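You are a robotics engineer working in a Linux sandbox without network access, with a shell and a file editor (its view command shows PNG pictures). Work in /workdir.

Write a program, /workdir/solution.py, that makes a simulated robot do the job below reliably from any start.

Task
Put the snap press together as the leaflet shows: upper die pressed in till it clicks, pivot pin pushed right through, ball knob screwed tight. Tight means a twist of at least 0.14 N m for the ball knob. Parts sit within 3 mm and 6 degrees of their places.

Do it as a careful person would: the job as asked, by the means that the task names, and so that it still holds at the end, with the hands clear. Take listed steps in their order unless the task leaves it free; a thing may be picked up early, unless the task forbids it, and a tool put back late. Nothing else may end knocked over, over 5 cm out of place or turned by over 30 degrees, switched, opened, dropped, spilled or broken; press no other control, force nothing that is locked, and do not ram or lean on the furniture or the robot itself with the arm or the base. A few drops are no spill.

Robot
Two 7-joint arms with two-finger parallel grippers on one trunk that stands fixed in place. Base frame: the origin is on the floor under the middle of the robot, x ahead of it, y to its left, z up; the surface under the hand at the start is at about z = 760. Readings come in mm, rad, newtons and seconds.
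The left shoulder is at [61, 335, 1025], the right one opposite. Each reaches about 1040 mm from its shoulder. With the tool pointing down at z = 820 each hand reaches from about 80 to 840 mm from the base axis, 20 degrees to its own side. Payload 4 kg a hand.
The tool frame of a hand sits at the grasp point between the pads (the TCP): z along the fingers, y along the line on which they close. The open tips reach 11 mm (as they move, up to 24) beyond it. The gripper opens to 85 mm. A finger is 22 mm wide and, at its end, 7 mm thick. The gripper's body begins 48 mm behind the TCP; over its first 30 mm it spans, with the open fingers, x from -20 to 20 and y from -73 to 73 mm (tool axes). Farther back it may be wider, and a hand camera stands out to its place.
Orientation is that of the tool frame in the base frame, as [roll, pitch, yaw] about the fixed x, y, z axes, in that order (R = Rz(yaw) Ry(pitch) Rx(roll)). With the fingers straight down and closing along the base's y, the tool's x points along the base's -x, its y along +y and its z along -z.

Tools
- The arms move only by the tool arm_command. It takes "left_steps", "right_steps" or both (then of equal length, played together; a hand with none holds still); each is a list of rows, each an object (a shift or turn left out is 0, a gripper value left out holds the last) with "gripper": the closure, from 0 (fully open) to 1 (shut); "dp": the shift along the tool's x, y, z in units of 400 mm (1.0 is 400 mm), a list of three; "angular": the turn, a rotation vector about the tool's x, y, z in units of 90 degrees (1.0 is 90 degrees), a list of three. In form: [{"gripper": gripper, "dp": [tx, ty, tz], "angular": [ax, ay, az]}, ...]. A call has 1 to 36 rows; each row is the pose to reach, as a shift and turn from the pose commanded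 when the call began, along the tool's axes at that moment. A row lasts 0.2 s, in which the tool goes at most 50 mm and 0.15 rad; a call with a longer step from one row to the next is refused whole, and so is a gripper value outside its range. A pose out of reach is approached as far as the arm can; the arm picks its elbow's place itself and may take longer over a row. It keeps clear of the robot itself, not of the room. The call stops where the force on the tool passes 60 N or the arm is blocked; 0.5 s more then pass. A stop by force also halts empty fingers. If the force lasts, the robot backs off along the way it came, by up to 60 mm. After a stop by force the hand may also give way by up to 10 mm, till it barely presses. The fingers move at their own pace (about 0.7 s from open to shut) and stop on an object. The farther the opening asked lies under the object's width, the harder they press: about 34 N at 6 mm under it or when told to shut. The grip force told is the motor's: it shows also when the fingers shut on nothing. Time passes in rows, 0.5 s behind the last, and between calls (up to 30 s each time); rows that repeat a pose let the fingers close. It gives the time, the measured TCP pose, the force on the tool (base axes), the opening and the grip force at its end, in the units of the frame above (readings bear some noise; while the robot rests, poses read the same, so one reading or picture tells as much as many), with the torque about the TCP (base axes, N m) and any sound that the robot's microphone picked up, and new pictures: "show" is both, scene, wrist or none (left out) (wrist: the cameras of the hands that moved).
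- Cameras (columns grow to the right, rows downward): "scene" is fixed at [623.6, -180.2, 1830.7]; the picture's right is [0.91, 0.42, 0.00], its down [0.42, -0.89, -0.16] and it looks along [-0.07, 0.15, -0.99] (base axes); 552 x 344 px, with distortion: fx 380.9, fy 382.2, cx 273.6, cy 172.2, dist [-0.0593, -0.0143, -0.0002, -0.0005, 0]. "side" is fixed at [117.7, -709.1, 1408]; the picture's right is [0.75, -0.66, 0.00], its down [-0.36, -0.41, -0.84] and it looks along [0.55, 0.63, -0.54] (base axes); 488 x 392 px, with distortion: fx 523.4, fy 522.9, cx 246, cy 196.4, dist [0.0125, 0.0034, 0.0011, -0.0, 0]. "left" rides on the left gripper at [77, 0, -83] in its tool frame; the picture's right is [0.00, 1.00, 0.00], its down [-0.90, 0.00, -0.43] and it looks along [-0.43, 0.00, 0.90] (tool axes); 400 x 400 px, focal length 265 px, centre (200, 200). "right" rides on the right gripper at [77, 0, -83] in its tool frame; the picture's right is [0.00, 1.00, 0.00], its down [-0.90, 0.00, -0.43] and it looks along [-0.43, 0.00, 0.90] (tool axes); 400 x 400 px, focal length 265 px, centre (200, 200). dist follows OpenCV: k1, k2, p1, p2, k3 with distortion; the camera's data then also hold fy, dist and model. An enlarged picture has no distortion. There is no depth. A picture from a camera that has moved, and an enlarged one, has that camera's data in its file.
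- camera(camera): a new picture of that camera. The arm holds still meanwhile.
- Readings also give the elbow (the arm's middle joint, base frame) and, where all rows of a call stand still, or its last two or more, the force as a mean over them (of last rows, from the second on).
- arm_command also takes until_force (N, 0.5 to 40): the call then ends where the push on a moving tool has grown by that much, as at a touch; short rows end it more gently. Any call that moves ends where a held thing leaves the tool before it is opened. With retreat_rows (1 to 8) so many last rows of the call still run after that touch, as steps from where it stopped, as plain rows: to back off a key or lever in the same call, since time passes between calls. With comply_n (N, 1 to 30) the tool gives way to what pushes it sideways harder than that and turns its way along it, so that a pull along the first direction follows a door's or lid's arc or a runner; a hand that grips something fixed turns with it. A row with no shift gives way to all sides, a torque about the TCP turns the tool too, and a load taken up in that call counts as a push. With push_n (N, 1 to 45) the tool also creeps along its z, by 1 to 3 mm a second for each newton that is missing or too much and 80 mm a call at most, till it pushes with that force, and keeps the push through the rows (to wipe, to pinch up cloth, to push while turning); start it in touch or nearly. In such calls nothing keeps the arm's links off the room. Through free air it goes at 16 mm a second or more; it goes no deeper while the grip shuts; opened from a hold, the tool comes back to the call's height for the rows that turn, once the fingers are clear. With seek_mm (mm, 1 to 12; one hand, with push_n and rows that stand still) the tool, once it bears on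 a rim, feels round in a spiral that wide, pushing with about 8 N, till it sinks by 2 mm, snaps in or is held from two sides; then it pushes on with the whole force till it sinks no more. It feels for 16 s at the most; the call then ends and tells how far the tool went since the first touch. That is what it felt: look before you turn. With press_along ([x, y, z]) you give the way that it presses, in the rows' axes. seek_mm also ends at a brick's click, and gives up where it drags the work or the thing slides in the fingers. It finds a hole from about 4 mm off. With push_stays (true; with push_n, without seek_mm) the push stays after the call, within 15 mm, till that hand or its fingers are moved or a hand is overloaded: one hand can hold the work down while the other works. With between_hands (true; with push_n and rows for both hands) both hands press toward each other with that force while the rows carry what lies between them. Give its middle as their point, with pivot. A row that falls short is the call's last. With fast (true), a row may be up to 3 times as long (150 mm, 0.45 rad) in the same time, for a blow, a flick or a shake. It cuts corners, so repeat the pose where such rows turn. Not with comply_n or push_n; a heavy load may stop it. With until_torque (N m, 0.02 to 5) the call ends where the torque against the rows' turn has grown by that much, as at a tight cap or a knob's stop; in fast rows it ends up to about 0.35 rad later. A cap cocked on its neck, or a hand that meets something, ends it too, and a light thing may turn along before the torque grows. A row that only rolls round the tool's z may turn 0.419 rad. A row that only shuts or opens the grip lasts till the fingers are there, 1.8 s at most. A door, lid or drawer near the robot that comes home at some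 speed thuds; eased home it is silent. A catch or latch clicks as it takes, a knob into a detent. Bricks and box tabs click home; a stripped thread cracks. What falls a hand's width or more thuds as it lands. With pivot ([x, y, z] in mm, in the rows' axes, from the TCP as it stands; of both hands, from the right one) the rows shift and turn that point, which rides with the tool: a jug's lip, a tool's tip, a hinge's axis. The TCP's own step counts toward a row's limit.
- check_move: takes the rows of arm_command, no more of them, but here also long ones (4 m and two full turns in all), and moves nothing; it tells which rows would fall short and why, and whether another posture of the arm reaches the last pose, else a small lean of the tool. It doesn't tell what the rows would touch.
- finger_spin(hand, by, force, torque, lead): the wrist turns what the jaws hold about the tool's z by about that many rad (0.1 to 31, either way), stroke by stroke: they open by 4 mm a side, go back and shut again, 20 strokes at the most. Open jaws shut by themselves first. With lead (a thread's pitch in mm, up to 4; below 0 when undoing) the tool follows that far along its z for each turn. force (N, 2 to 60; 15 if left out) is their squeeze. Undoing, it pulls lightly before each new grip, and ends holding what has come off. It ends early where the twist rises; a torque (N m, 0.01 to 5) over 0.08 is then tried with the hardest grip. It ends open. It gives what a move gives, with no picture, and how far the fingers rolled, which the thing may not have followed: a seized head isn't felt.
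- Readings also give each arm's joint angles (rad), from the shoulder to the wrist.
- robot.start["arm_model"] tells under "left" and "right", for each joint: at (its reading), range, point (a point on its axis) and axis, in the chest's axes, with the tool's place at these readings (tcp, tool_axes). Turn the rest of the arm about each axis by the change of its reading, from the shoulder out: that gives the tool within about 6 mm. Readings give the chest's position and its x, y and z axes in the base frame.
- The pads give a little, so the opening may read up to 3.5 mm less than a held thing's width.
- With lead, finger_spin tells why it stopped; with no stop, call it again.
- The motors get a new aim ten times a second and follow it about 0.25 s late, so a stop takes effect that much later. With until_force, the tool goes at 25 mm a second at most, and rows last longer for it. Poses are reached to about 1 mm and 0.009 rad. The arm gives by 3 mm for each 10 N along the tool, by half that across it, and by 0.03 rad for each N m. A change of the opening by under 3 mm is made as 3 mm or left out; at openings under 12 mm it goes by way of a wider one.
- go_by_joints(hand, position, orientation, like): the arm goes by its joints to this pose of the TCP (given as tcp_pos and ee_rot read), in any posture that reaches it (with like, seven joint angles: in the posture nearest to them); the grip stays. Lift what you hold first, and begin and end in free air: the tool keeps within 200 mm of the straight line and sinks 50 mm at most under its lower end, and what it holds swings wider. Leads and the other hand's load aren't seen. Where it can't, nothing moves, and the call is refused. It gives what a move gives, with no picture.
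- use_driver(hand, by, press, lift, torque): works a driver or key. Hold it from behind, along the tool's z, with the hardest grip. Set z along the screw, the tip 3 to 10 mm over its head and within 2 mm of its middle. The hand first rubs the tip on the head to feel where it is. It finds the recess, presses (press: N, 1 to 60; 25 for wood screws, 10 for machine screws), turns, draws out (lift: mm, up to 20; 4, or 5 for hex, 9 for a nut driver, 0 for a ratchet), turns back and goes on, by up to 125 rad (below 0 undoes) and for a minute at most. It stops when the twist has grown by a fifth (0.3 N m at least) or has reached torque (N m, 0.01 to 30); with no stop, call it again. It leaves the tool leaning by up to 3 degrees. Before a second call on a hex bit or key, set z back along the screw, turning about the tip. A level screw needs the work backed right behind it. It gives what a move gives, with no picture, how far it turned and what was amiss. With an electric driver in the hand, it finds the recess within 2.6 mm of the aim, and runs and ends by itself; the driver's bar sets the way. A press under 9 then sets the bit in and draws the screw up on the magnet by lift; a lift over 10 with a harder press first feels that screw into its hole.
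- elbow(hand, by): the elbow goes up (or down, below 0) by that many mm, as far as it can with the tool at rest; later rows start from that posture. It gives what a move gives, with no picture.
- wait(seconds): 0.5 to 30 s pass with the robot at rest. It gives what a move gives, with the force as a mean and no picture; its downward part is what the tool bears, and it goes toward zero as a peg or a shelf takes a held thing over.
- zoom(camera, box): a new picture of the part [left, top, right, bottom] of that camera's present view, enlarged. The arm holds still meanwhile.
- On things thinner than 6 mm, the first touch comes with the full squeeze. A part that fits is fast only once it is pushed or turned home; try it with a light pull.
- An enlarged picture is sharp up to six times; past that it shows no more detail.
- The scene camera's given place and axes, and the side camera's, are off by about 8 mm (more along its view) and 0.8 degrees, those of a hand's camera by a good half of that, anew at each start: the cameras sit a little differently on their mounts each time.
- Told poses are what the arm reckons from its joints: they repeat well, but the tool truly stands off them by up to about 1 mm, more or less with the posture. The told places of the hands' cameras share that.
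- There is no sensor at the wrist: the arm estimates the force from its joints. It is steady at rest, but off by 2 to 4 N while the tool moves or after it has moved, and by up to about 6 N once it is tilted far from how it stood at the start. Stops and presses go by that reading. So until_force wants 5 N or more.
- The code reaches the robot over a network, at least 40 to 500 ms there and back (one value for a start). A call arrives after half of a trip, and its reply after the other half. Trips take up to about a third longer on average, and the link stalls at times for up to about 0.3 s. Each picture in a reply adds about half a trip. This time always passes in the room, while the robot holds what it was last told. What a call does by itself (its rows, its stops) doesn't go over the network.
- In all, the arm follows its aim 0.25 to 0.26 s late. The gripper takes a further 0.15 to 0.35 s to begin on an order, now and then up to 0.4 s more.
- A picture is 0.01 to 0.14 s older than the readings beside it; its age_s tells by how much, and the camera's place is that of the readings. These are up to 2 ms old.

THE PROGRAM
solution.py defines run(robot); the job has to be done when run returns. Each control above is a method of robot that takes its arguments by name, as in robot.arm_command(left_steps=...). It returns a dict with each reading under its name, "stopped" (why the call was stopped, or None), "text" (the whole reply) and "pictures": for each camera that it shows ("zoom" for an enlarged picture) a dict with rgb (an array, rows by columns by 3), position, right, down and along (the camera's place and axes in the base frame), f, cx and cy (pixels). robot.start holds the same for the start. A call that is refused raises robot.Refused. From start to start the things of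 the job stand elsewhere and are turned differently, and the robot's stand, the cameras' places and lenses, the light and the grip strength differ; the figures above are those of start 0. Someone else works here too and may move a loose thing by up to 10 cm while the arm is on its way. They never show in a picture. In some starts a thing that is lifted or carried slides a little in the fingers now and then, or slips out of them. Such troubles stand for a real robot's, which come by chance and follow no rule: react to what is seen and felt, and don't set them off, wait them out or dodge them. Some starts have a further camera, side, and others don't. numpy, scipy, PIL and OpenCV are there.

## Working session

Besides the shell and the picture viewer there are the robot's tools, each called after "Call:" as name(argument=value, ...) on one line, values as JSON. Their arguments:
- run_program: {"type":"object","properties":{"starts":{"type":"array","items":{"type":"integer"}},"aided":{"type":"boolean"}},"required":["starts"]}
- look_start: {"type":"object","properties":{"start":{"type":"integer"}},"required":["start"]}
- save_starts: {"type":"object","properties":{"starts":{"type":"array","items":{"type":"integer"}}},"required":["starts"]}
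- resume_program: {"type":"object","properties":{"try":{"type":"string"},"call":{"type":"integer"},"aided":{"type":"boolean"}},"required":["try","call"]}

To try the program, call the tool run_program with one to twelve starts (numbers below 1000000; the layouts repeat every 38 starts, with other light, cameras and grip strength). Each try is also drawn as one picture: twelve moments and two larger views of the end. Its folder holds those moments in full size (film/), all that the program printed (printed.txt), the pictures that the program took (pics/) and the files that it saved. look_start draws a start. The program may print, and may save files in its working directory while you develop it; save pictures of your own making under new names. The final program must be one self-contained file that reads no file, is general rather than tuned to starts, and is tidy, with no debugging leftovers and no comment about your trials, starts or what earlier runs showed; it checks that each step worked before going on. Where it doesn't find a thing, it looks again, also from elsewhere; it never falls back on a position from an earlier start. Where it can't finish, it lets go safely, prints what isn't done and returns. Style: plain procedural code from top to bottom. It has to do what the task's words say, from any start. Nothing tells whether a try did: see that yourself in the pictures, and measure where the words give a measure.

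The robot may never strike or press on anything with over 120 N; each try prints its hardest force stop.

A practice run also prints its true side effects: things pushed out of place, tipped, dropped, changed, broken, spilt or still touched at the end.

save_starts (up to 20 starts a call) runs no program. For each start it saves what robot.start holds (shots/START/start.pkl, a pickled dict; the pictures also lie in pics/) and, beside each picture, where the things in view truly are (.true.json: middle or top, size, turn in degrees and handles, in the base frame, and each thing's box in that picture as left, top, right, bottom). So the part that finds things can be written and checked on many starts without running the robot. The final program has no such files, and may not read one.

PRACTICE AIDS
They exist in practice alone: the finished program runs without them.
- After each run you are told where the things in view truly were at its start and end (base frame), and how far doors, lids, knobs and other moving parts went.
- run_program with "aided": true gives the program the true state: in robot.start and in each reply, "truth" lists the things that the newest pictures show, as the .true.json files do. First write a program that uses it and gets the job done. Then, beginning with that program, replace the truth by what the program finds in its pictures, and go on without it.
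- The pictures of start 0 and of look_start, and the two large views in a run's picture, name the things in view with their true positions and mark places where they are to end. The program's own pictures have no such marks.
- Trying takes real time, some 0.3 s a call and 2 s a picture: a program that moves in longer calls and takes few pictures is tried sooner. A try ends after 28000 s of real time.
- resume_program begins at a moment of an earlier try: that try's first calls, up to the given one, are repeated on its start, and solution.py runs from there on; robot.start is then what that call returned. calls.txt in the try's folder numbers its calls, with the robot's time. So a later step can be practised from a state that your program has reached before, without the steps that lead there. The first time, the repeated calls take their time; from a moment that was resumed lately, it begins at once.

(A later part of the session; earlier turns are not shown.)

```bash
cd /workdir/dev; cat p1_shapes.py p2_arm.py | tail -c +29001; cat p3a_take.py
```

```text
 there


def wake(robot):
    link.update(robot.start, robot=robot, heard="", doubt=0, stiff=0)
    for hand in HANDS:
        arms[hand] = load_arm(robot.start["arm_model"][hand], np.array(robot.start["chest position"]))
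    eyes.update({camera: np.eye(4) for camera in robot.start["pictures"]})




# ---------------------------------------------------------------- taking pictures

WORK_AREA = grid(np.arange(300, 851, 50), np.arange(-400, 401, 50), TABLE)


def told_pose(picture):
    pose = shift(*picture["position"])
    pose[:3, :3] = Rotation.from_matrix(np.array([picture[key] for key in ("right", "down", "along")]).T).as_matrix()
    return pose


def whole_robot():
    centres, radii = zip(*(body_balls(hand, posture(hand), hand_balls(opening(hand))) for hand in HANDS))
    return np.c_[np.concatenate(centres, 1)[0], np.concatenate(radii)]


def enlarged(camera, box):
    picture = call("zoom", camera=camera, box=[float(edge) for edge in box])["pictures"]["zoom"]
    return {"camera": camera, "told": told_pose(picture), "f": picture["f"], "rgb": picture["rgb"],
            "centre": np.array([picture["cx"], picture["cy"]]), "robot": whole_robot(), "nudge": np.eye(4)}


def eye_of(view):
    return view["told"] @ eyes[view["camera"]] @ view["nudge"]


def pixels(view, points):
    local = placed(inv(eye_of(view)), points)
    return view["centre"] - 0.5 + view["f"] * local[..., :2] / np.maximum(local[..., 2:], 1)


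def shoot(hand, points, margin):
    """A picture by the hand's camera that just takes in these points."""
    local = placed(inv(tool(hand) @ CAMERA @ eyes[hand]), points)
    spots = 200 + 265 * local[:, :2] / np.maximum(local[:, 2:], 1)
    half = np.clip(np.ptp(spots, axis=0).max() / 2 + 265 * margin / max(local[:, 2].mean(), 1), 34, 200)
    middle = np.clip((spots.min(0) + spots.max(0)) / 2, half, 400 - half)
    return enlarged(hand, np.r_[middle - half, middle + half])


def ball_shade(eye, points, balls):
    """How far the line from the eye to each point stays off each ball."""
    rays, centres = points - eye, balls[:, :3] - eye
    lengths = norm(rays, axis=-1, keepdims=True)
    along = rays / lengths @ centres.T
    nearest = np.clip(along, 0, lengths)
    return np.sqrt(np.maximum((centres ** 2).sum(1) - 2 * nearest * along + nearest ** 2, 0)) - balls[:, 3]


def solid_shade(eye, points, piece, skip):
    """Whether a solid hides each point from the eye, not counting the last skip mm."""
    rays = unit(eye - points)
    room, closing = piece["reach"] - 0.15 - points @ piece["normals"].T, rays @ piece["normals"].T
    crossing = room / np.where(abs(closing) < 1e-9, 1e-9, closing)
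    enter = np.where(closing <= -1e-9, crossing, skip).max(1)
    leave = np.where(closing > -1e-9, crossing, norm(eye - points, axis=1, keepdims=True)).min(1)
    return leave > enter


def hidden(eye, points, poses, skip, own=None):
    """Whether any solid but their own hides each of the points from the eye."""
    pieces = [(pose, piece) for name, pose in poses.items() for piece in SHAPES[name]["solids"] if piece is not own]
    balls = np.array([np.r_[(pose @ piece["middle"])[:3], piece["radius"]] for pose, piece in pieces]).reshape(-1, 4)
    shaded = np.zeros(len(points), bool)
    for (pose, piece), near in zip(pieces, (ball_shade(eye, points, balls) < 0).T):
        near = near & ~shaded
        if near.any():
            shaded[near] = solid_shade(placed(inv(pose), [eye])[0], placed(inv(pose), points[near]), piece, skip)
    return shaded


def park(hand):
    """Take the hand out of the other's way and out of the scene camera's view."""
    eye = told_pose(link["pictures"]["scene"])[:3, 3]
    spots = np.array([shift(x, SIDE[hand] * y, z) @ turn("z", angle) @ DOWN
                      for x, y, z in ((340, 480, 1100), (220, 600, 1050), (330, 650, 1020)) for angle in range(0, 360, 60)])
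    angles = best_postures(hand, spots[:, None], scene(), robot_balls(hand))[0]
    centres, radii = body_balls(hand, angles, tool_balls(hand))
    shade = [np.mean(ball_shade(eye, WORK_AREA, np.c_[balls, radii]).min(1) < 10) for balls in centres]
    if norm(spots[:, :3, 3] - tool(hand)[:3, 3], axis=1).min() > 20:
        go_to_best(hand, spots, 30 * np.array(shade))
    arms[hand].setdefault("parked", posture(hand))


def overview(zoom=3):
    """The scene camera's picture of the work area, put together from enlarged ones."""
    whole = call("camera", camera="scene")["pictures"]["scene"]
    height, width = whole["rgb"].shape[:2]
    size = (width * zoom, height * zoom)
    view = {"camera": "scene", "told": told_pose(whole), "f": whole["f"] * zoom, "robot": whole_robot(),
            "centre": np.array([whole["cx"], whole["cy"]]) * zoom, "nudge": np.eye(4)}

    def lens(f, centre):
        return np.array([[f, 0, centre[0] - 0.5], [0, f, centre[1] - 0.5], [0, 0, 1]])

    wide = lens(whole["f"], (whole["cx"], whole["cy"]))
    wide[1, 1] = whole.get("fy", whole["f"])
    maps = cv2.initUndistortRectifyMap(wide, np.array(whole.get("dist", np.zeros(5))), None,
                                       lens(view["f"], view["centre"]), size, cv2.CV_32FC1)
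    rgb = cv2.remap(whole["rgb"], *maps, cv2.INTER_CUBIC).astype(np.float32)
    tiles = np.floor(pixels(view, WORK_AREA) / (width, height)).astype(int)
    for column, row in itertools.product(range(zoom), repeat=2):
        if (tiles == (column, row)).all(1).sum() > 2:
            part = enlarged("scene", np.array([column * width, row * height, (column + 1) * width, (row + 1) * height]) / zoom)
            warp = lens(view["f"], view["centre"]) @ (inv(view["told"]) @ part["told"])[:3, :3] @ inv(lens(part["f"], part["centre"]))
            sharp = cv2.warpPerspective(part["rgb"], warp, size, borderMode=cv2.BORDER_REPLICATE).astype(np.float32)
            inside = cv2.warpPerspective(np.ones((height, width), np.uint8), warp, size, flags=cv2.INTER_NEAREST) > 0
            rgb[inside] = sharp[inside] * np.median((rgb[inside] + 1) / (sharp[inside] + 1), axis=0)
    view["rgb"] = rgb.clip(0, 255).astype(np.uint8)
    return view


def go_and_look(hand, points, distances, slopes=(35, 50, 65, 80), unlike=(), prefer=None):
    """Bring the hand's camera where it sees these points, from another side than the views in unlike."""
    points = np.asarray(points, float)
    middle = points.mean(0)
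    cameras = np.array([shift(*middle) @ turn("z", side) @ turn("y", 90 + slope) @ turn("z", roll - 90) @ shift(z=-distance)
                        for side in range(0, 360, 20) for slope in slopes for distance in distances
                        for roll in (0, 90, 180, 270)])
    poses = cameras @ inv(CAMERA)
    poses = poses[all_postures(hand, poses)[3]]
    other = OTHER[hand]
    centres, radii = body_balls(other, posture(other), hand_balls(opening(other)))
    spots, index = np.unique((poses @ CAMERA)[:, :3, 3].round(1), axis=0, return_inverse=True)
    extra = np.zeros(len(spots))
    for k, eye in enumerate(spots):
        extra[k] = 6 * np.mean(hidden(eye, points, scene(), 25) | (ball_shade(eye, points, np.c_[centres[0], radii]).min(1) < 0))
        for view in unlike:
            apart = degrees_between(unit(middle - eye), unit(middle - eye_of(view)[:3, 3]))
            extra[k] += 4 * max(0, 1 - min(apart, 180 - apart) / 55)
        if prefer is not None:
            extra[k] += prefer(unit(middle - eye))
    return len(poses) > 0 and go_to_best(hand, poses, extra[index.ravel()])
```

```bash
cd /workdir/dev; cat p3b_see.py | head -c 29900
```

```text
# ---------------------------------------------------------------- finding things by colour

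def laid(name, tilt, lift=0.0):
    """The thing tilted so, with its middle over the origin and its lowest point at lift."""
    points = placed(tilt, np.vstack([piece["points"] for piece in SHAPES[name]["solids"]]))
    low, high = points.min(0), points.max(0)
    return shift(*-(low + high)[:2] / 2, TABLE + lift - low[2]) @ tilt


# For each thing: its colour, and the ways it can rest as (tilt, height, headings to try, how unusual that is).
LOOKS = {
    "leaflet": ("print", [(LEVEL, 0, 60, 0)]),
    "frame": ("green", [(LEVEL, 1.6, 48, 0)]),
    "knob": ("red", [(LEVEL, 26, 1, 0), (LEVEL, 0, 1, 0.05)]),
    "lower die": ("brass", [(LEVEL, 10.5, 1, 0), (LEVEL, 0, 1, 0.02), (DOWN, 0, 1, 0.1), (FLAT, 0, 12, 0.1)]),
    "lever": ("steel", [(LEVEL, 8.2, 90, 0), (LEVEL, 0, 90, 0), (turn("x", 90), 0, 90, 0), (turn("x", -90), 0, 90, 0)]),
    "ram": ("steel", [(turn("z", angle), 6, 1, 0) for angle in (0, 22.5, 45, 67.5)] + [(DOWN, 0, 1, 0.2), (turn("y", 84), 0, 36, 0.1)]),
    "spring": ("dark", [(LEVEL, 0, 1, 0), (FLAT, 0, 12, 0.1)]),
    "pin": ("grey", [(FLAT, 8.7, 36, 0), (turn("y", 82), 0, 36, 0.05), (DOWN, 0, 1, 0.3)]),
    "upper die": ("grey", [(LEVEL, 0, 1, 0), (FLAT, 0, 12, 0.1)]),
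    "rest": ("beech", [(LEVEL, 0, 60, 0)]),
}
HOLDERS = ("rack", "cradle", "rest")


def ramp(value, low, high):
    return np.clip((value - low) / (high - low), 0, 1)


def colours(view):
    """How far each pixel has each colour, judged against the table's wood."""
    if "colours" not in view:
        logs = np.log(cv2.GaussianBlur(view["rgb"].astype(np.float32), (0, 0), 0.8) + 4)
        tones = np.dstack([logs[..., 0] - logs[..., 1], logs[..., 1] - logs[..., 2], logs[..., 1]])
        sample, wood = tones[::4, ::4].reshape(-1, 3), np.array([0.22, 0.22, 4.9])
        for _ in range(4):
            like = norm((sample - wood) / (0.12, 0.14, 0.8), axis=1) < 1
            wood = np.median(sample[like], axis=0) if like.mean() > 0.03 else wood
        a, b, light = cv2.split(tones - wood.astype(np.float32))
        green = np.minimum(ramp(b - a, 0.1, 0.25), ramp(-a, 0.06, 0.14))
        steel = np.minimum(ramp(-a - b, 0.18, 0.34), 1 - green)
        dark = ramp(-light, 0.35, 0.8) * ramp(-a - b, -0.25, 0) * (1 - green)
        near_green = ramp(cv2.blur(green, (len(green) // 6,) * 2), 0, 0.02)
        view["colours"] = {
            "green": green, "steel": steel * ramp(light, -0.9, -0.45), "dark": dark, "grey": np.maximum(steel, dark), "red": ramp(a, 0.35, 0.6),
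            "brass": ramp(b - a, 0.3, 0.55) * ramp(light, -1.3, -0.8) * ramp(a, -0.3, -0.22),
            "print": np.maximum(steel, green) * near_green, "beech": ramp(b - a, 0.03, 0.09) * ramp(light, -0.6, -0.35) * (1 - green),
            "wood": ramp(light, -0.75, -0.45) * ramp(a + b, -0.34, -0.2) * ramp(-abs(a), -0.25, -0.15)}
    return view["colours"]


def draw(size, outlines):
    mask = np.zeros(size, np.uint8)
    for spots in outlines:
        cv2.fillConvexPoly(mask, cv2.convexHull((spots.clip(-9999, 9999) * 16).astype(np.int32)), 1, shift=4)
    return mask


def grown(mask, by):
    return cv2.distanceTransform(1 - mask, cv2.DIST_L2, 3) <= by


def plan_view(view, picture, middle, reach, z, step):
    """A picture laid out on the level plane at z: rows run along y, columns along x."""
    count = 2 * int(reach / step) + 1
    offsets = (np.arange(count) - count // 2) * step
    spots = pixels(view, np.dstack(np.broadcast_arrays(middle[0] + offsets, middle[1] + offsets[:, None], z)))
    return cv2.remap(picture.astype(np.float32), spots.astype(np.float32), None, cv2.INTER_LINEAR, borderValue=0.4)


def stencil(name, pose, eye, z, step, size):
    """Where the thing would show its colour from the eye, and a band all round it, on the plane at z."""
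    def shadow(points):
        return ((eye + (points - eye) * ((z - eye[2]) / (points[:, 2:] - eye[2])))[:, :2]) / step + size // 2

    solids = [placed(pose, piece["points"]) for piece in SHAPES[name]["solids"]]
    whole = draw((size, size), [shadow(points) for points in solids])
    core = whole
    if LOOKS[name][0] == "steel":
        core = draw((size, size), [shadow(points[points[:, 2] > points[:, 2].mean() + 0.1]) for points in solids])
    return core / core.sum(), (band := grown(whole, 9 / step) & ~grown(whole, 2 / step)) / band.sum()


def table_top(view):
    """Where a wide view shows the table, but for large things of paper or cloth on it."""
    light = cv2.GaussianBlur(np.log(view["rgb"][..., 1] + np.float32(4)), (0, 0), 1.5)
    even = (np.hypot(*np.gradient(light)) < 0.025) & (colours(view)["wood"] > 0.5)
    labels = cv2.connectedComponents(cv2.erode(even.astype(np.uint8), np.ones((3, 3))))[1]
    largest = 1 + np.bincount(labels.ravel(), np.exp(4 * light.ravel()), 2)[1:].argmax()
    pixel = (eye_of(view)[2, 3] - TABLE) / view["f"]
    large = grown((~grown((colours(view)["grey"] < 0.5).astype(np.uint8), 28 / pixel)).astype(np.uint8), 45 / pixel)
    return grown(draw(light.shape, [np.argwhere(labels == largest)[:, ::-1].reshape(-1, 2)]), 12 / pixel) & ~large


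def covered(view, poses):
    """Where the view shows these things, given as (name, pose)."""
    return grown(draw(view["rgb"].shape[:2], [pixels(view, placed(pose, piece["points"])) for name, pose in poses
                                              for piece in SHAPES[name]["solids"]]), 4)


def rivals(name, poses):
    """Those of the things, as (name, pose), in whose place this one can't show. A part may rest in a holder."""
    return [(other, pose) for other, pose in poses.items() if other != name and (name in HOLDERS or other not in HOLDERS)]


def candidates(name, view, middle, reach, free):
    """The likeliest (score, pose) for each way that the thing may rest within reach of middle."""
    colour, rests = LOOKS[name]
    own, against = colours(view)[colour] * free, colours(view)[colour] * np.where(free, 1, 0.4)
    eye = eye_of(view)[:3, 3] - (*middle[:2], 0)
    found = []
    for tilt, lift, headings, unusual in rests:
        rest = laid(name, tilt, lift)
        points = placed(rest, np.vstack([piece["points"] for piece in SHAPES[name]["solids"]]))
        z = np.quantile(points[:, 2], 1 if colour == "steel" else 0.5)
        radius = norm(points[:, :2], axis=1).max() + np.ptp(points[:, 2]) * norm(eye[:2]) / (eye[2] - points[:, 2].max()) + 12
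        step = max(1, (reach + radius) / 300, np.ptp(points, axis=0).min() / 30)
        plans = [plan_view(view, picture, middle, reach + radius, z, step) for picture in (own, against)]
        best = []
        for angle in np.arange(headings) * 360 / headings:
            pose = turn("z", angle) @ rest
            core, band = stencil(name, pose, eye, z, step, 2 * int(radius / step) + 1)
            scores = (cv2.matchTemplate(plans[0], core.astype(np.float32), cv2.TM_CCORR)
                      - cv2.matchTemplate(plans[1], band.astype(np.float32), cv2.TM_CCORR))
            _, score, _, spot = cv2.minMaxLoc(scores)
            best.append((score - unusual, shift(*(middle[:2] + (np.array(spot) - len(scores) // 2) * step)) @ pose))
        first = int(np.argmax([score for score, _ in best]))
        opposite = [best[(first + headings // 2 + k) % headings] for k in (-1, 0, 1)]
        found += [best[first], max(opposite, key=lambda entry: entry[0])][:headings]
    return sorted(found, key=lambda entry: -entry[0])


# ---------------------------------------------------------------- fitting shapes to edges

def twist(change):
    pose = spin(np.radians(change[3:]))
    pose[:3, 3] = change[:3]
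    return pose


def outline(name, poses, view, spacing=5):
    """Points on those edges of the thing that this view should show, and the edges' directions there."""
    pose, eye = poses[name], eye_of(view)[:3, 3]
    loops = []
    for piece in SHAPES[name]["solids"]:
        points = placed(pose, piece["points"])
        loops.append((points[cv2.convexHull(pixels(view, points).astype(np.float32), returnPoints=False)[:, 0]], piece))
    for line, facing in SHAPES[name]["lines"]:
        points = placed(pose, line)
        if unit(eye - points[0]) @ pose[:3, :3] @ facing > 0.15:
            loops.append((points, None))
    points, ways = [], []
    for loop, own in loops:
        sides = np.roll(loop, -1, 0) - loop
        lengths = norm(pixels(view, loop + sides) - pixels(view, loop), axis=1).clip(1e-6, 2000)
        at = np.interp(np.arange(spacing / 2, lengths.sum(), spacing), np.r_[0, lengths.cumsum()], np.arange(len(loop) + 1))
        side = at.astype(int)
        spots = loop[side] + (at % 1)[:, None] * sides[side]
        seen = (abs(pixels(view, spots) / view["rgb"].shape[1::-1] - 0.5) < 0.485).all(1)
        for piece in SHAPES[name]["solids"]:
            if own is not None and piece is not own:
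                seen[seen] = (placed(inv(pose), spots[seen]) @ piece["normals"].T - piece["reach"]).max(1) > 0.3
        seen[seen] = ~hidden(eye, spots[seen], poses, 1.5, own)
        points.append(spots[seen])
        ways.append(unit(sides[side][seen]))
    points, ways = np.vstack(points), np.vstack(ways)
    balls = view["robot"][norm(view["robot"][:, :3] - eye, axis=1) > view["robot"][:, 3] + 12]
    seen = ball_shade(eye, points, balls).min(1) > 1
    return points[seen], ways[seen]


def across(view, points, ways):
    """The edges' places in the picture, their normals there, and the size of a pixel at them."""
    spots = pixels(view, points)
    normals = unit((pixels(view, points + 0.1 * ways) - spots)[:, ::-1] * (1, -1))
    return spots, normals, placed(inv(eye_of(view)), points)[:, 2] / view["f"]


def edge_maps(view):
    """The picture's tones, its grain, and for eight directions the fifths of pixels to the next edge and the next strong one."""
    if "edges" not in view:
        tones = cv2.GaussianBlur(np.sqrt(view["rgb"].astype(np.float32) * 255), (0, 0), 0.8)
        dx, dy = (cv2.Sobel(tones, cv2.CV_32F, *order) for order in ((1, 0), (0, 1)))
        angle = np.arctan2(2 * (dx * dy).sum(2), (dx * dx - dy * dy).sum(2)) / 2
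        size = np.sqrt((dx * dx + dy * dy).sum(2))
        grain = max(float(np.median(size)), 4.0)
        edges = cv2.Canny(*((size * f(angle)).astype(np.int16) for f in (np.cos, np.sin)), 2.2 * grain, 3.5 * grain, L2gradient=True) > 0
        gaps = np.zeros((2, 8, *size.shape), np.uint8)
        for (level, kept), k in itertools.product(enumerate((edges, edges & (size > 7 * grain))), range(8)):
            blank = ~(kept & (np.cos(2 * angle - k * np.pi / 4) > 0.68))
            gaps[level, k] = 5 * cv2.distanceTransform(blank.astype(np.uint8), cv2.DIST_L2, 3).clip(0, 50) + 0.5
        view["edges"] = tones, grain / 8, gaps
    return view["edges"]


def direction_of(normals):
    return np.round(np.arctan2(normals[:, 1], normals[:, 0]) * 8 / np.pi).astype(int) % 8


def edge_gaps(view, spots, normals):
    gaps = edge_maps(view)[2]
    spots = np.clip(spots + 0.5, 0, np.array(gaps.shape[:1:-1]) - 1).astype(int)
    return gaps[:, direction_of(normals), spots[..., 1], spots[..., 0]] / np.float32(5)


def nearest_edges(view, spots, normals, reach):
    """How far along its normal the edge next to each spot lies, and how clear that edge is."""
    tones, grain, _ = edge_maps(view)
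    steps = np.arange(-reach - 1, reach + 1.01, 0.5)
    rays = spots[:, None] + steps[:, None] * normals[:, None]
    profile = sum(cv2.remap(tones, (rays + side * normals[:, None, ::-1] * (1, -1)).astype(np.float32), None,
                            cv2.INTER_CUBIC, borderMode=cv2.BORDER_REPLICATE) for side in (-1.5, 0, 1.5)) / 3
    slope = norm(profile[:, 2:] - profile[:, :-2], axis=2)
    before, at, after = slope[:, :-2], slope[:, 1:-1], slope[:, 2:]
    peaks = at * (at >= before) * (at >= after)
    best = np.arange(len(spots)), (peaks * np.exp(-(steps[2:-2] / reach) ** 2)).argmax(1)
    fine = (before - after)[best] / (2 * (before - 2 * at + after)[best] - 1e-9)
    return steps[2:-2][best[1]] + 0.5 * fine.clip(-1, 1), ramp(peaks[best], 1.2 * grain, 4 * grain)


def support(name, poses, view):
    """The share of the thing's outline that the view bears out, and the length of that outline in mm."""
    points, ways = outline(name, poses, view)
    if len(points) < 8:
        return 0.0, 0.0
    spots, normals, sizes = across(view, points, ways)
    return float(np.mean(edge_gaps(view, spots, normals)[0] < 1 + 0.4 / sizes)), 5 * sizes.sum()


def borne_out(name, poses, views):
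    """The share of the thing's outline that the views bear out together, and the length of that outline."""
    shares, lengths = np.array([support(name, poses, view) for view in views]).T
    return shares @ lengths / (lengths.sum() + 5), lengths.sum()


def snap(name, poses, views, axes, spread):
    """The pose, within about the spread along and about the axes, whose outline best meets the edges."""
    seen = []
    for view in views:
        points, ways = outline(name, poses, view, 8)
        if len(points):
            spots, normals, sizes = across(view, points, ways)
            rates = [pixels(view, placed(axes @ twist(change) @ inv(axes), points)) - spots for change in np.eye(6)]
            seen.append((view, spots, normals, sizes, np.reshape(rates, (6, -1))))
    if not seen:
        return poses[name]
    tries = np.r_[np.zeros((1, 6)), chance.normal(0, 1, (1500, 6))]
    for blur, scatter in ((2.0, 0.45), (1.4, 0.25), (1.0, 0.12), (0.7, 0.06), (0.5, 0)):
        meets = [np.exp(-0.5 * (edge_gaps(view, spots + (tries * spread @ rates).reshape(len(tries), -1, 2), normals)
                                / np.maximum(blur / sizes, 1)) ** 2).mean(0) for view, spots, normals, sizes, rates in seen]
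        best = tries[np.argsort(0.004 * (tries ** 2).sum(1) - np.hstack(meets).mean(1))[:30]]
        tries = np.r_[best, np.repeat(best, 20, 0) + chance.normal(0, scatter, (600, 6))]
    return axes @ twist(best[0] * spread) @ inv(axes) @ poses[name]


def fit(views, poses, free, reaches=(2.5, 1.5, 0.8, 0.6), calibrate=False):
    """Refine the poses of the free things (name -> axes, spread, expected pose), and the views' cameras."""
    poses = dict(poses)
    cameras = [views[0]["camera"]] if calibrate else []
    spreads = np.concatenate([spread for _, spread, _ in free.values()] + [NUDGE] * len(views) + [MOUNTING] * calibrate)

    def amount(pose):
        return np.r_[pose[:3, 3], np.degrees(rotation_of(pose))]

    def rates(axes, points, normals):
        local = normals @ axes[:3, :3]
        return np.c_[local, np.radians(np.cross(placed(inv(axes), points), local))]

    for reach in reaches:
        rows, errors, weights = [np.zeros((0, len(spreads)))], [[]], [[]]
        for (k, (name, (axes, _, _))), (v, view) in itertools.product(enumerate(free.items()), enumerate(views)):
            points, ways = outline(name, poses, view)
            if len(points) > 3:
                spots, normals, sizes = across(view, points, ways)
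                offsets, clear = nearest_edges(view, spots, normals, max(2, round(reach / np.median(sizes))))
                eye = eye_of(view)
                normals = np.c_[normals, -(normals * (spots + 0.5 - view["centre"])).sum(1) / view["f"]] @ eye[:3, :3].T
                row = np.zeros((len(points), len(spreads) // 6, 6))
                row[:, k] = rates(axes, points, normals)
                row[:, len(free) + v] = -rates(eye, points, normals)
                if calibrate:
                    row[:, -1] = row[:, len(free) + v]
                rows.append(row.reshape(len(points), -1))
                errors.append(offsets * sizes)
                weights.append(clear / (0.3 + sizes) ** 2)
        rows, errors, weights = np.vstack(rows), np.concatenate(errors), np.concatenate(weights)
        present = np.concatenate([amount(inv(axes) @ poses[name] @ inv(expected) @ axes) for name, (axes, _, expected) in free.items()]
                                 + [amount(view["nudge"]) for view in views] + [amount(eyes[camera]) for camera in cameras])
        change = np.zeros(len(spreads))
        for _ in range(8):
            weighted = rows.T * (weights / (1 + ((errors - rows @ change) / (0.3 * reach)) ** 2))
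            change = np.linalg.solve(weighted @ rows + np.diag(spreads ** -2.0), weighted @ errors - present / spreads ** 2)
        moves = iter([twist(part) for part in change.reshape(-1, 6)])
        for name, (axes, _, _) in free.items():
            poses[name] = axes @ next(moves) @ inv(axes) @ poses[name]
        for view in views:
            view["nudge"] = view["nudge"] @ next(moves)
        for camera in cameras:
            eyes[camera] = eyes[camera] @ next(moves)
    return poses


NUDGE = np.array([0.6, 0.6, 0.6, 0.1, 0.1, 0.1])
MOUNTING = np.array([5, 5, 7, 0.5, 0.5, 0.5])
STANDING = np.array([6, 6, 0.5, 0.1, 0.1, 6])
LYING = np.array([4, 4, 4, 4, 4, 8])
FALLEN = np.array([3, 3, 3, 12, 12, 12])
ASKEW = np.array([4, 4, 5, 0.7, 0.7, 0.5])


def refined(name, pose, views, known, spread):
    """The thing's pose from a rough one."""
    axes = shift(*middle_of(name, pose)) @ turn("z", heading(pose))
    squares = placed(inv(axes), corners(name, pose)) ** 2
    radii = np.sqrt((squares.sum(1, keepdims=True) - squares).max(0))
    spread = np.r_[spread[:3], np.minimum(spread[3:], np.degrees(6 / radii))]
    poses = {**known, name: pose}
    for part in (1, 0.6, 0.3):
        poses[name] = snap(name, poses, views, axes, spread * part)
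    return fit(views, poses, {name: (axes, spread, pose)})[name]


def recognise(name, views, middle, reach, known, guesses=()):
    """The pose of a thing that rests in a plain way within reach of middle, and how well the views bear it out."""
    best, most = (None, 0), 0
    found = candidates(name, views[-1], middle, reach, ~covered(views[-1], rivals(name, known)))
    likely = [(score, rough) for score, rough in found[:5] if score > max(0.15, found[0][0] - 0.3)]
    for score, rough in likely + [(max(found[0][0] - 0.1, 0), guess) for guess in guesses]:
        spread = STANDING if rough[2, 2] > 0.999 and name != "lever" else LYING
        copies = [dict(view) for view in views]
        pose = refined(name, rough, copies, known, spread)
        share, length = borne_out(name, {**known, name: pose}, copies)
        merit = (share - 0.4) * length * (score + 0.5)
        if merit > most:
            best, most = (pose, share), merit
    return best


def scan(name, views, poses, offsets, count):
    """Of all these poses, each moved by all the offsets, a few unlike ones whose outlines best meet the views' edges."""
    middle, layouts, found = middle_of(name, poses[0]), [], []
    for view in views:
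        pixel = norm(middle - eye_of(view)[:3, 3]) / view["f"]
        step = max(1, int(1.6 / pixel))
        near = np.exp(-0.5 * (edge_maps(view)[2][..., ::step, ::step] * np.float32(pixel / 5 / 2)) ** 2).mean(0)
        near = np.pad([layer - 0.6 * cv2.GaussianBlur(layer, (0, 0), 8 / pixel / step) for layer in near], ((0, 0), (201, 201), (201, 201)))
        moves = np.round((pixels(view, middle + offsets) - pixels(view, middle[None])) / step).clip(-200, 200).astype(int)
        moves, index = np.unique(moves @ (1, near.shape[2]), return_inverse=True)
        layouts.append(({**view, "robot": view["robot"][view["robot"][:, 3] > 20]}, pixel, step, near, moves, index))
    for pose in poses:
        scores = np.where(lowest(name, pose) + offsets[:, 2] > TABLE - 3, 0.0, -9.0)
        for view, pixel, step, near, moves, index in layouts:
            points, ways = outline(name, {name: pose}, view, 3 / pixel)
            if len(points) > 8:
                spots, normals, _ = across(view, points, ways)
                columns, rows = (np.round(spots / step).astype(int) + 201).T
                scores += near.take(np.ravel_multi_index((direction_of(normals), rows, columns), near.shape)[:, None] + moves).mean(0)[index]
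        found.append((scores.max(), shift(*offsets[scores.argmax()]) @ pose))
    picks, ends = [], corners(name, LEVEL) * (1 if name == "lever" else UP)
    for _, pose in sorted(found, key=lambda entry: -entry[0]):
        if len(picks) < count and all(abs(placed(pose - other, ends)).max() > 6 for other in picks):
            picks.append(pose)
    return picks


def attitudes(name):
    """Turns that between them cover every way in which the part may lie."""
    count = int(np.clip(np.ptp(corners(name, LEVEL), axis=0).max() ** 2 / 22, 80, 600))
    rolls = {"lever": [turn("z", angle) @ FLAT for angle in (0, 90, 180, 270)], "ram": [LEVEL, turn("z", 45)]}.get(name, [LEVEL])
    tilts = np.degrees(np.arccos(np.linspace(1, 0 if name == "spring" else -1, count)))
    return [turn("z", 137.5 * k) @ turn("y", tilt) @ roll for k, tilt in enumerate(tilts) for roll in rolls]


def tint(name, pose, view):
    """How much more of the part's colour shows inside its outline than round about."""
    whole = draw(view["rgb"].shape[:2], [pixels(view, placed(pose, piece["points"])) for piece in SHAPES[name]["solids"]])
    band = grown(whole, 5 * view["f"] / norm(pose[:3, 3] - eye_of(view)[:3, 3])) & (whole == 0)
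    colour = colours(view)[LOOKS[name][0]]
    return (colour * whole).sum() / (whole.sum() + 1) - 0.5 * (colour * band).sum() / (band.sum() + 1)


def recognise_fallen(name, views, middle, reach, known, guesses=()):
    """The pose of a part that may lie or lean in any way within reach of middle, and how well the views bear it out."""
    centre, size = np.r_[middle[:2], max(TABLE + 25, middle[2] - 30)], np.ptp(corners(name, LEVEL), axis=0)
    steps = np.arange(-reach, reach + 1, 2.0)
    offsets = grid(steps, steps, np.arange(-20, 50, 2.0))
    gaps = room_gap((centre + offsets)[:, None], np.zeros(1), known)
    offsets = offsets[(gaps < max(size) / 2 + 4) & (gaps > -2)]
    poses = [shift(*centre) @ attitude @ shift(*-middle_of(name, LEVEL)) for attitude in attitudes(name)]
    best, most = (None, 0), 0
    for rough in scan(name, views, poses, offsets, 10) + list(guesses):
        copies = [dict(view) for view in views]
        pose = refined(name, refined(name, rough, copies, known, FALLEN), copies, known, FALLEN / 2)
        share, length = borne_out(name, {**known, name: pose}, copies)
        colour = np.mean([tint(name, pose, view) for view in views])
        merit = (share - 0.4) * length ** 0.5 * (colour + 0.3)
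        if merit > most and colour > 0.1 and lowest(name, pose) > TABLE - 4:
            best, most = (pose, share), merit
    return best


def add_cradle():
    """Add the cradle, which is told by the pin that lies level in it."""
    if "pin" in things and abs(things["pin"][2, 3] - TABLE - 17.7) < 4 and abs(things["pin"][2, 2]) < 0.1:
        cradle = shift(*things["pin"][:2, 3], TABLE) @ turn("z", heading(things["pin"] @ FLAT)) @ shift(x=21)
        if norm((cradle - things.get("cradle", cradle))[:3, 3]) < 40:
            things["cradle"] = cradle


def add_rack(view):
    """Add the rack, which is told by the parts that stand in it."""
    racks = [shift(*things[name][:2, 3], TABLE) @ turn("z", angle) @ shift(x=45)
             for name, height in (("ram", 6), ("knob", 26)) if name in things and abs(things[name][2, 3] - TABLE - height) < 3
             for angle in range(0, 360, 6)]
    if racks:
        def merit(rack):
            holes = placed(rack, grid((-45, 0, 45), 0, 0))[:, :2]
            parts = [things[name][:2, 3] for name in ("ram", "knob", "lower die") if name in things]
            return ramp(cdist(holes, parts).min(1), 15, 0).sum() + support("rack", {**things, "rack": rack}, view)[0]
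        things["rack"] = refined("rack", max(racks, key=merit), [dict(view)], things, STANDING / 2)


def calibrate(views):
    """Correct a camera's mounting from its views of the frame; gives the frame's pose."""
    return fit(views, things, {"frame": (things["frame"], STANDING * (5, 5, 0.3, 0.3, 0.3, 1), things["frame"])},
               (1.5, 1, 1, 0.8, 0.6), calibrate=True)["frame"]


def align(view, poses, rough, spread):
    """Nudge the view's camera so that the frame, which shows at about the rough pose, shows in its place."""
    seen = refined("frame", rough, [view], poses if rough is poses["frame"] else {}, spread)
    view["nudge"] = view["nudge"] @ inv(eye_of(view)) @ poses["frame"] @ inv(seen) @ eye_of(view)
    return support("frame", poses, view)[0] > 0.55


def sight_frame(view):
    """Find the frame in a view whose camera may be far off, and align the view with it; gives whether that worked."""
    pose, share = recognise("frame", [view], middle_of("frame", things["frame"]), 45, {})
    return share > 0 and align(view, things, pose, ASKEW)
```

```bash
cd /workdir/dev; cat p3b_see.py | tail -c +29901; cat p3c_find.py
```

```text
# ---------------------------------------------------------------- finding and measuring the parts

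# How far a pose may be off, in mm along and degrees about its axes.
FIRM = np.array([1.5, 1.5, 0.3, 0.1, 0.1, 0.4])
GRIPPED = np.array([3, 0.8, 3, 2, 7, 2])
CLAMPED = np.array([3, 0.5, 3, 0.1, 7, 0.1])
PERCHED = np.array([0.4, 2, 2, 0.1, 0.1, 0.1])
SEATED = np.array([1.5, 1.5, 2.5, 1.5, 1.5, 1.5])
FORKED = np.array([1.5, 1.2, 0.6, 0.5, 0.5, 1.2])
PINNED = np.array([0.4, 1.2, 0.2, 0.5, 0.06, 1.2])
CLOSE_UP = {"distances": (190, 260), "slopes": (12, 25, 40, 60)}


def spot(name, view, ruled_out=()):
    """The thing's likeliest pose in a wide view, and how well the view bears it out."""
    if "top" not in view:
        view["top"] = table_top(view)
    known = {other: pose for other, pose in scene([name]).items() if name != "frame" or other not in fitted}
    free = ~covered(view, rivals(name, known) + [(name, pose) for pose in ruled_out]) & (view["top"] | (name == "leaflet"))
    rough = candidates(name, view, np.array([650, -60]), 520, free)[0][1]
    return recognise(name, [view], middle_of(name, rough), 60 if name in ("leaflet", "frame") else 15, known)


def survey(view, names):
    """Place those of these things that the scene camera's view doesn't show where they were."""
    for name in names:
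        before = support(name, scene(), view)[0] if name in things else 0
        if before < 0.6:
            pose, share = spot(name, view)
            if share > max(before, 0.55 * (name in SEATS)):
                things[name] = pose


def novelties(view):
    """Points on the table where the scene camera shows something new that no known thing explains, the plainest first."""
    first, eye = link["first view"], eye_of(view)
    ratio = cv2.GaussianBlur(np.log((view["rgb"] + np.float32(12)) / (first["rgb"] + np.float32(12))), (0, 0), 1.2)
    broad = cv2.medianBlur((cv2.resize(ratio, None, fx=0.25, fy=0.25) * 100 + 128).clip(0, 255).astype(np.uint8), 21)
    ratio -= (cv2.resize(broad, ratio.shape[1::-1]) - np.float32(128)) / 100
    new = ramp(norm(ratio, axis=2), 0.2, 0.5) * ramp(sum(colours(view)[colour] for colour in ("grey", "red", "brass")), 0, 0.5)
    new *= ~covered(view, [(name, pose) for name, pose in scene().items() if name in SEATS])
    _, labels, _, middles = cv2.connectedComponentsWithStats((cv2.GaussianBlur(new, (0, 0), 4) > 0.2).astype(np.uint8))
    rays = np.c_[(middles[1:] + 0.5 - view["centre"]) / view["f"], np.ones(len(middles) - 1)] @ eye[:3, :3].T
    points = eye[:3, 3] + rays * (TABLE + 15 - eye[2, 3]) / rays[:, 2:]
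    sizes = np.bincount(labels.ravel(), new.ravel())[1:] * ((eye[2, 3] - TABLE) / view["f"]) ** 2
    sizes *= ball_shade(eye[:3, 3], points, np.r_[view["robot"], first["robot"]]).min(1) > 25
    sizes *= cdist(points, WORK_AREA).min(1) < 200
    return [points[k] for k in np.argsort(-sizes)[:3] if sizes[k] > 50]


def loose_parts():
    return [name for name in LOOKS if name in SEATS and name not in fitted and name not in [part[0] for part in held.values()]]


def look(points, margin, views=(), distances=(220, 290), slopes=(40, 55, 70, 85), hands=HANDS):
    """A view of the points from another side than the given views, by a hand that can get there, or None."""
    for hand in sorted(hands, key=lambda hand: (hand in held, norm(arms[hand]["shoulder"] - points.mean(0)))):
        if len(hands) > 1:
            park(OTHER[hand])
        if go_and_look(hand, points, distances, slopes, views):
            return shoot(hand, points, margin)
    return None


def sweep():
    """Views of the whole work area by the hands' cameras."""
    for y, x in itertools.product((0, -300, 300), (440, 720)):
        if view := look(grid((x - 20, x + 20), (y - 20, y + 20), TABLE), 190, (), (430, 500), (62, 75, 88)):
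            yield view


def clear_overview():
    for hand in HANDS:
        park(hand)
    return overview()


def find_frame(whole):
    """Place the frame by the scene camera's view or, failing that, by the hands' cameras."""
    for view in itertools.chain([whole], sweep()):
        pose, share = spot("frame", view)
        if share > 0.45:
            things["frame"] = pose
            return
    raise Setback("the frame was not found")


def calibrate_hand(hand):
    """Correct the told place of the hand's camera by views of the frame from afar and from near."""
    tried, sights = [], []
    for _ in range(6):
        if len(sights) < 3 and (view := look(corners("frame", things["frame"])[::5], 5, tried, (300, 380), (35, 50, 65, 80), [hand])):
            tried.append(view)
            sights += [view] * sight_frame(view)
    if not sights:
        raise Setback(f"the {hand} camera doesn't see the frame")
    things["frame"] = calibrate(sights)
    for _ in range(2):
        head = placed(things["frame"], grid((-20, 60), (-20, 20), (115, 165)))
        view = look(head, 50, sights[3:], (150, 190), (20, 35, 50, 65), [hand])
        if view and align(view, things, things["frame"], ASKEW / 2):
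            sights.append(view)
    things["frame"] = calibrate(sights)
    park(hand)


def survey_all(view, names):
    survey(view, names + loose_parts())
    add_cradle()
    add_rack(view)
    survey(view, ["knob", "rest"])


def get_bearings():
    """Find the frame and all round it, and use the frame to correct the cameras' told places."""
    whole = clear_overview()
    things.clear()
    survey_all(whole, ["leaflet", "frame"])
    if "frame" not in things or support("frame", things, whole)[0] < 0.45:
        find_frame(whole)
    for hand in HANDS:
        calibrate_hand(hand)
    if sight_frame(whole):
        eyes["scene"], whole["nudge"] = eyes["scene"] @ whole["nudge"], LEVEL
    for name in set(things) - {"frame"}:
        del things[name]
    survey_all(whole, ["leaflet"])
    link["first view"] = {key: whole[key] for key in ("rgb", "robot")}
    link["places"] = np.array([middle_of(name, things[name])[:2] for name in things if name != "leaflet"])


def update_neighbours(name, views):
    """Correct what stands round the part by these views of it."""
    balls = part_balls(name, raised(things[name], 100))
    for other in [other for other in things if other not in (name, "frame", "lever")]:
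        if room_gap(balls[:, :3], balls[:, 3], {other: raised(things[other], 100)}, 70) < 70:
            known = scene([other])
            if other in SEATS:
                seen, share = recognise(other, views, middle_of(other, things[other]), 20, known, [things[other]])
            else:
                seen = refined(other, things[other], views, known, STANDING / 2)
                share = borne_out(other, {**known, other: seen}, views)[0]
            if share > 0.7:
                things[other] = seen
    add_cradle()


def examine(name, guess):
    """Look for the part round a guessed pose from two sides, or three if it lies in an odd way; gives whether it is there."""
    views, pose, share = [], guess, 0
    things[name] = guess
    for finder, enough in ((recognise, 1), (recognise, 0.92 if name == "knob" else 0.8), (recognise_fallen, 0.75)):
        close = share > 0.6 and finder is recognise
        views += filter(None, [look(corners(name, pose if close else guess), 45 if close else 70, views)])
        if views:
            pose, share = finder(name, views, middle_of(name, guess), 40, scene([name]), [pose if share else guess])
        if share > enough:
            things[name] = pose
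            update_neighbours(name, views)
            return True
    del things[name]
    return False


def leads(name):
    """Poses round which the part may be: where it was last seen, then what the scene camera shows, then the hands' cameras."""
    if name in things:
        yield things[name]
    whole, ruled_out = clear_overview(), []
    survey(whole, [other for other in loose_parts() if other != name])
    for point in novelties(whole):
        pose, share = recognise(name, [whole], point, 60 if name == "lever" else 15, scene())
        yield pose if share > 0.7 else shift(*point[:2]) @ laid(name, LEVEL)
    for view in itertools.chain([whole] * 2, sweep()):
        pose, share = spot(name, view, ruled_out)
        if share:
            ruled_out.append(pose)
            yield pose


def locate(name):
    if not any(examine(name, guess) for guess in leads(name)):
        raise Setback(f"the {name} was not found")


def measure(name, expected, axes, spread, views):
    """The pose of a part near the press, found together with the frame's, or None if it isn't about there."""
    poses = {**scene(), name: expected}
    free = {"frame": (things["frame"], FIRM, things["frame"])}
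    if name == "knob" and "lever" in fitted:
        seat = things["frame"] @ SEATS["lever"]
        free["lever"] = seat, PINNED, seat
    for base, (origin, play, _) in free.items():
        poses[base] = snap(base, poses, views, origin, 1.3 * play)
    for view in views:
        share, length = support("frame", poses, view)
        if share < 0.65 and length > 80:
            align(view, poses, poses["frame"], ASKEW * (0.5, 0.5, 0.4, 0.3, 0.3, 0.4))
    poses = fit(views, poses, free, (1.5, 1))
    share, length = borne_out("frame", poses, views)
    if share < 0.42 and length > 200:
        raise Setback("the frame isn't where it was")
    for wider in (1, 2.5):
        poses[name] = expected
        for part in (1, 0.6, 0.3):
            poses[name] = snap(name, poses, views, axes, spread * wider * part)
        poses = fit(views, poses, {**free, name: (axes, spread * wider, expected)}, (1.5, 1, 0.7, 0.5))
        if borne_out(name, poses, views)[0] > 0.65 - wider / 20:
            things["frame"] = poses["frame"]
            if "lever" in free:
                fitted["lever"] = inv(poses["frame"]) @ poses["lever"]
            return poses[name]
    return None


def measure_held(hand, views, loose=False):
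    """Correct the held part's pose in the hand by these views; gives whether they show it."""
    name, carried, width = held[hand]
    spread = PERCHED if loose else CLAMPED if name == "ram" else GRIPPED
    pose = measure(name, tool(hand) @ carried, tool(hand) @ shift(z=tip(width) - 7), spread, views)
    if pose is not None:
        held[hand] = name, inv(tool(hand)) @ pose, width
    return pose is not None


def as_told(view, pose):
    """A pose found with this view, as the arm that took the view reckons it."""
    return view["told"] @ eyes[view["camera"]] @ inv(eye_of(view)) @ pose


def last_look(hand, name):
    """The part's pose as this hand reckons it, seen just before the hand goes for it."""
    view = shoot(hand, corners(name, scene()[name]), 20)
    pose = refined(name, scene()[name], [view], scene([name]), FIRM * (1, 1, 1.5, 1, 1, 2))
    if support(name, {**scene(), name: pose}, view)[0] < 0.4:
        raise Setback(f"the {name} is no longer where it was")
    return as_told(view, pose)
```

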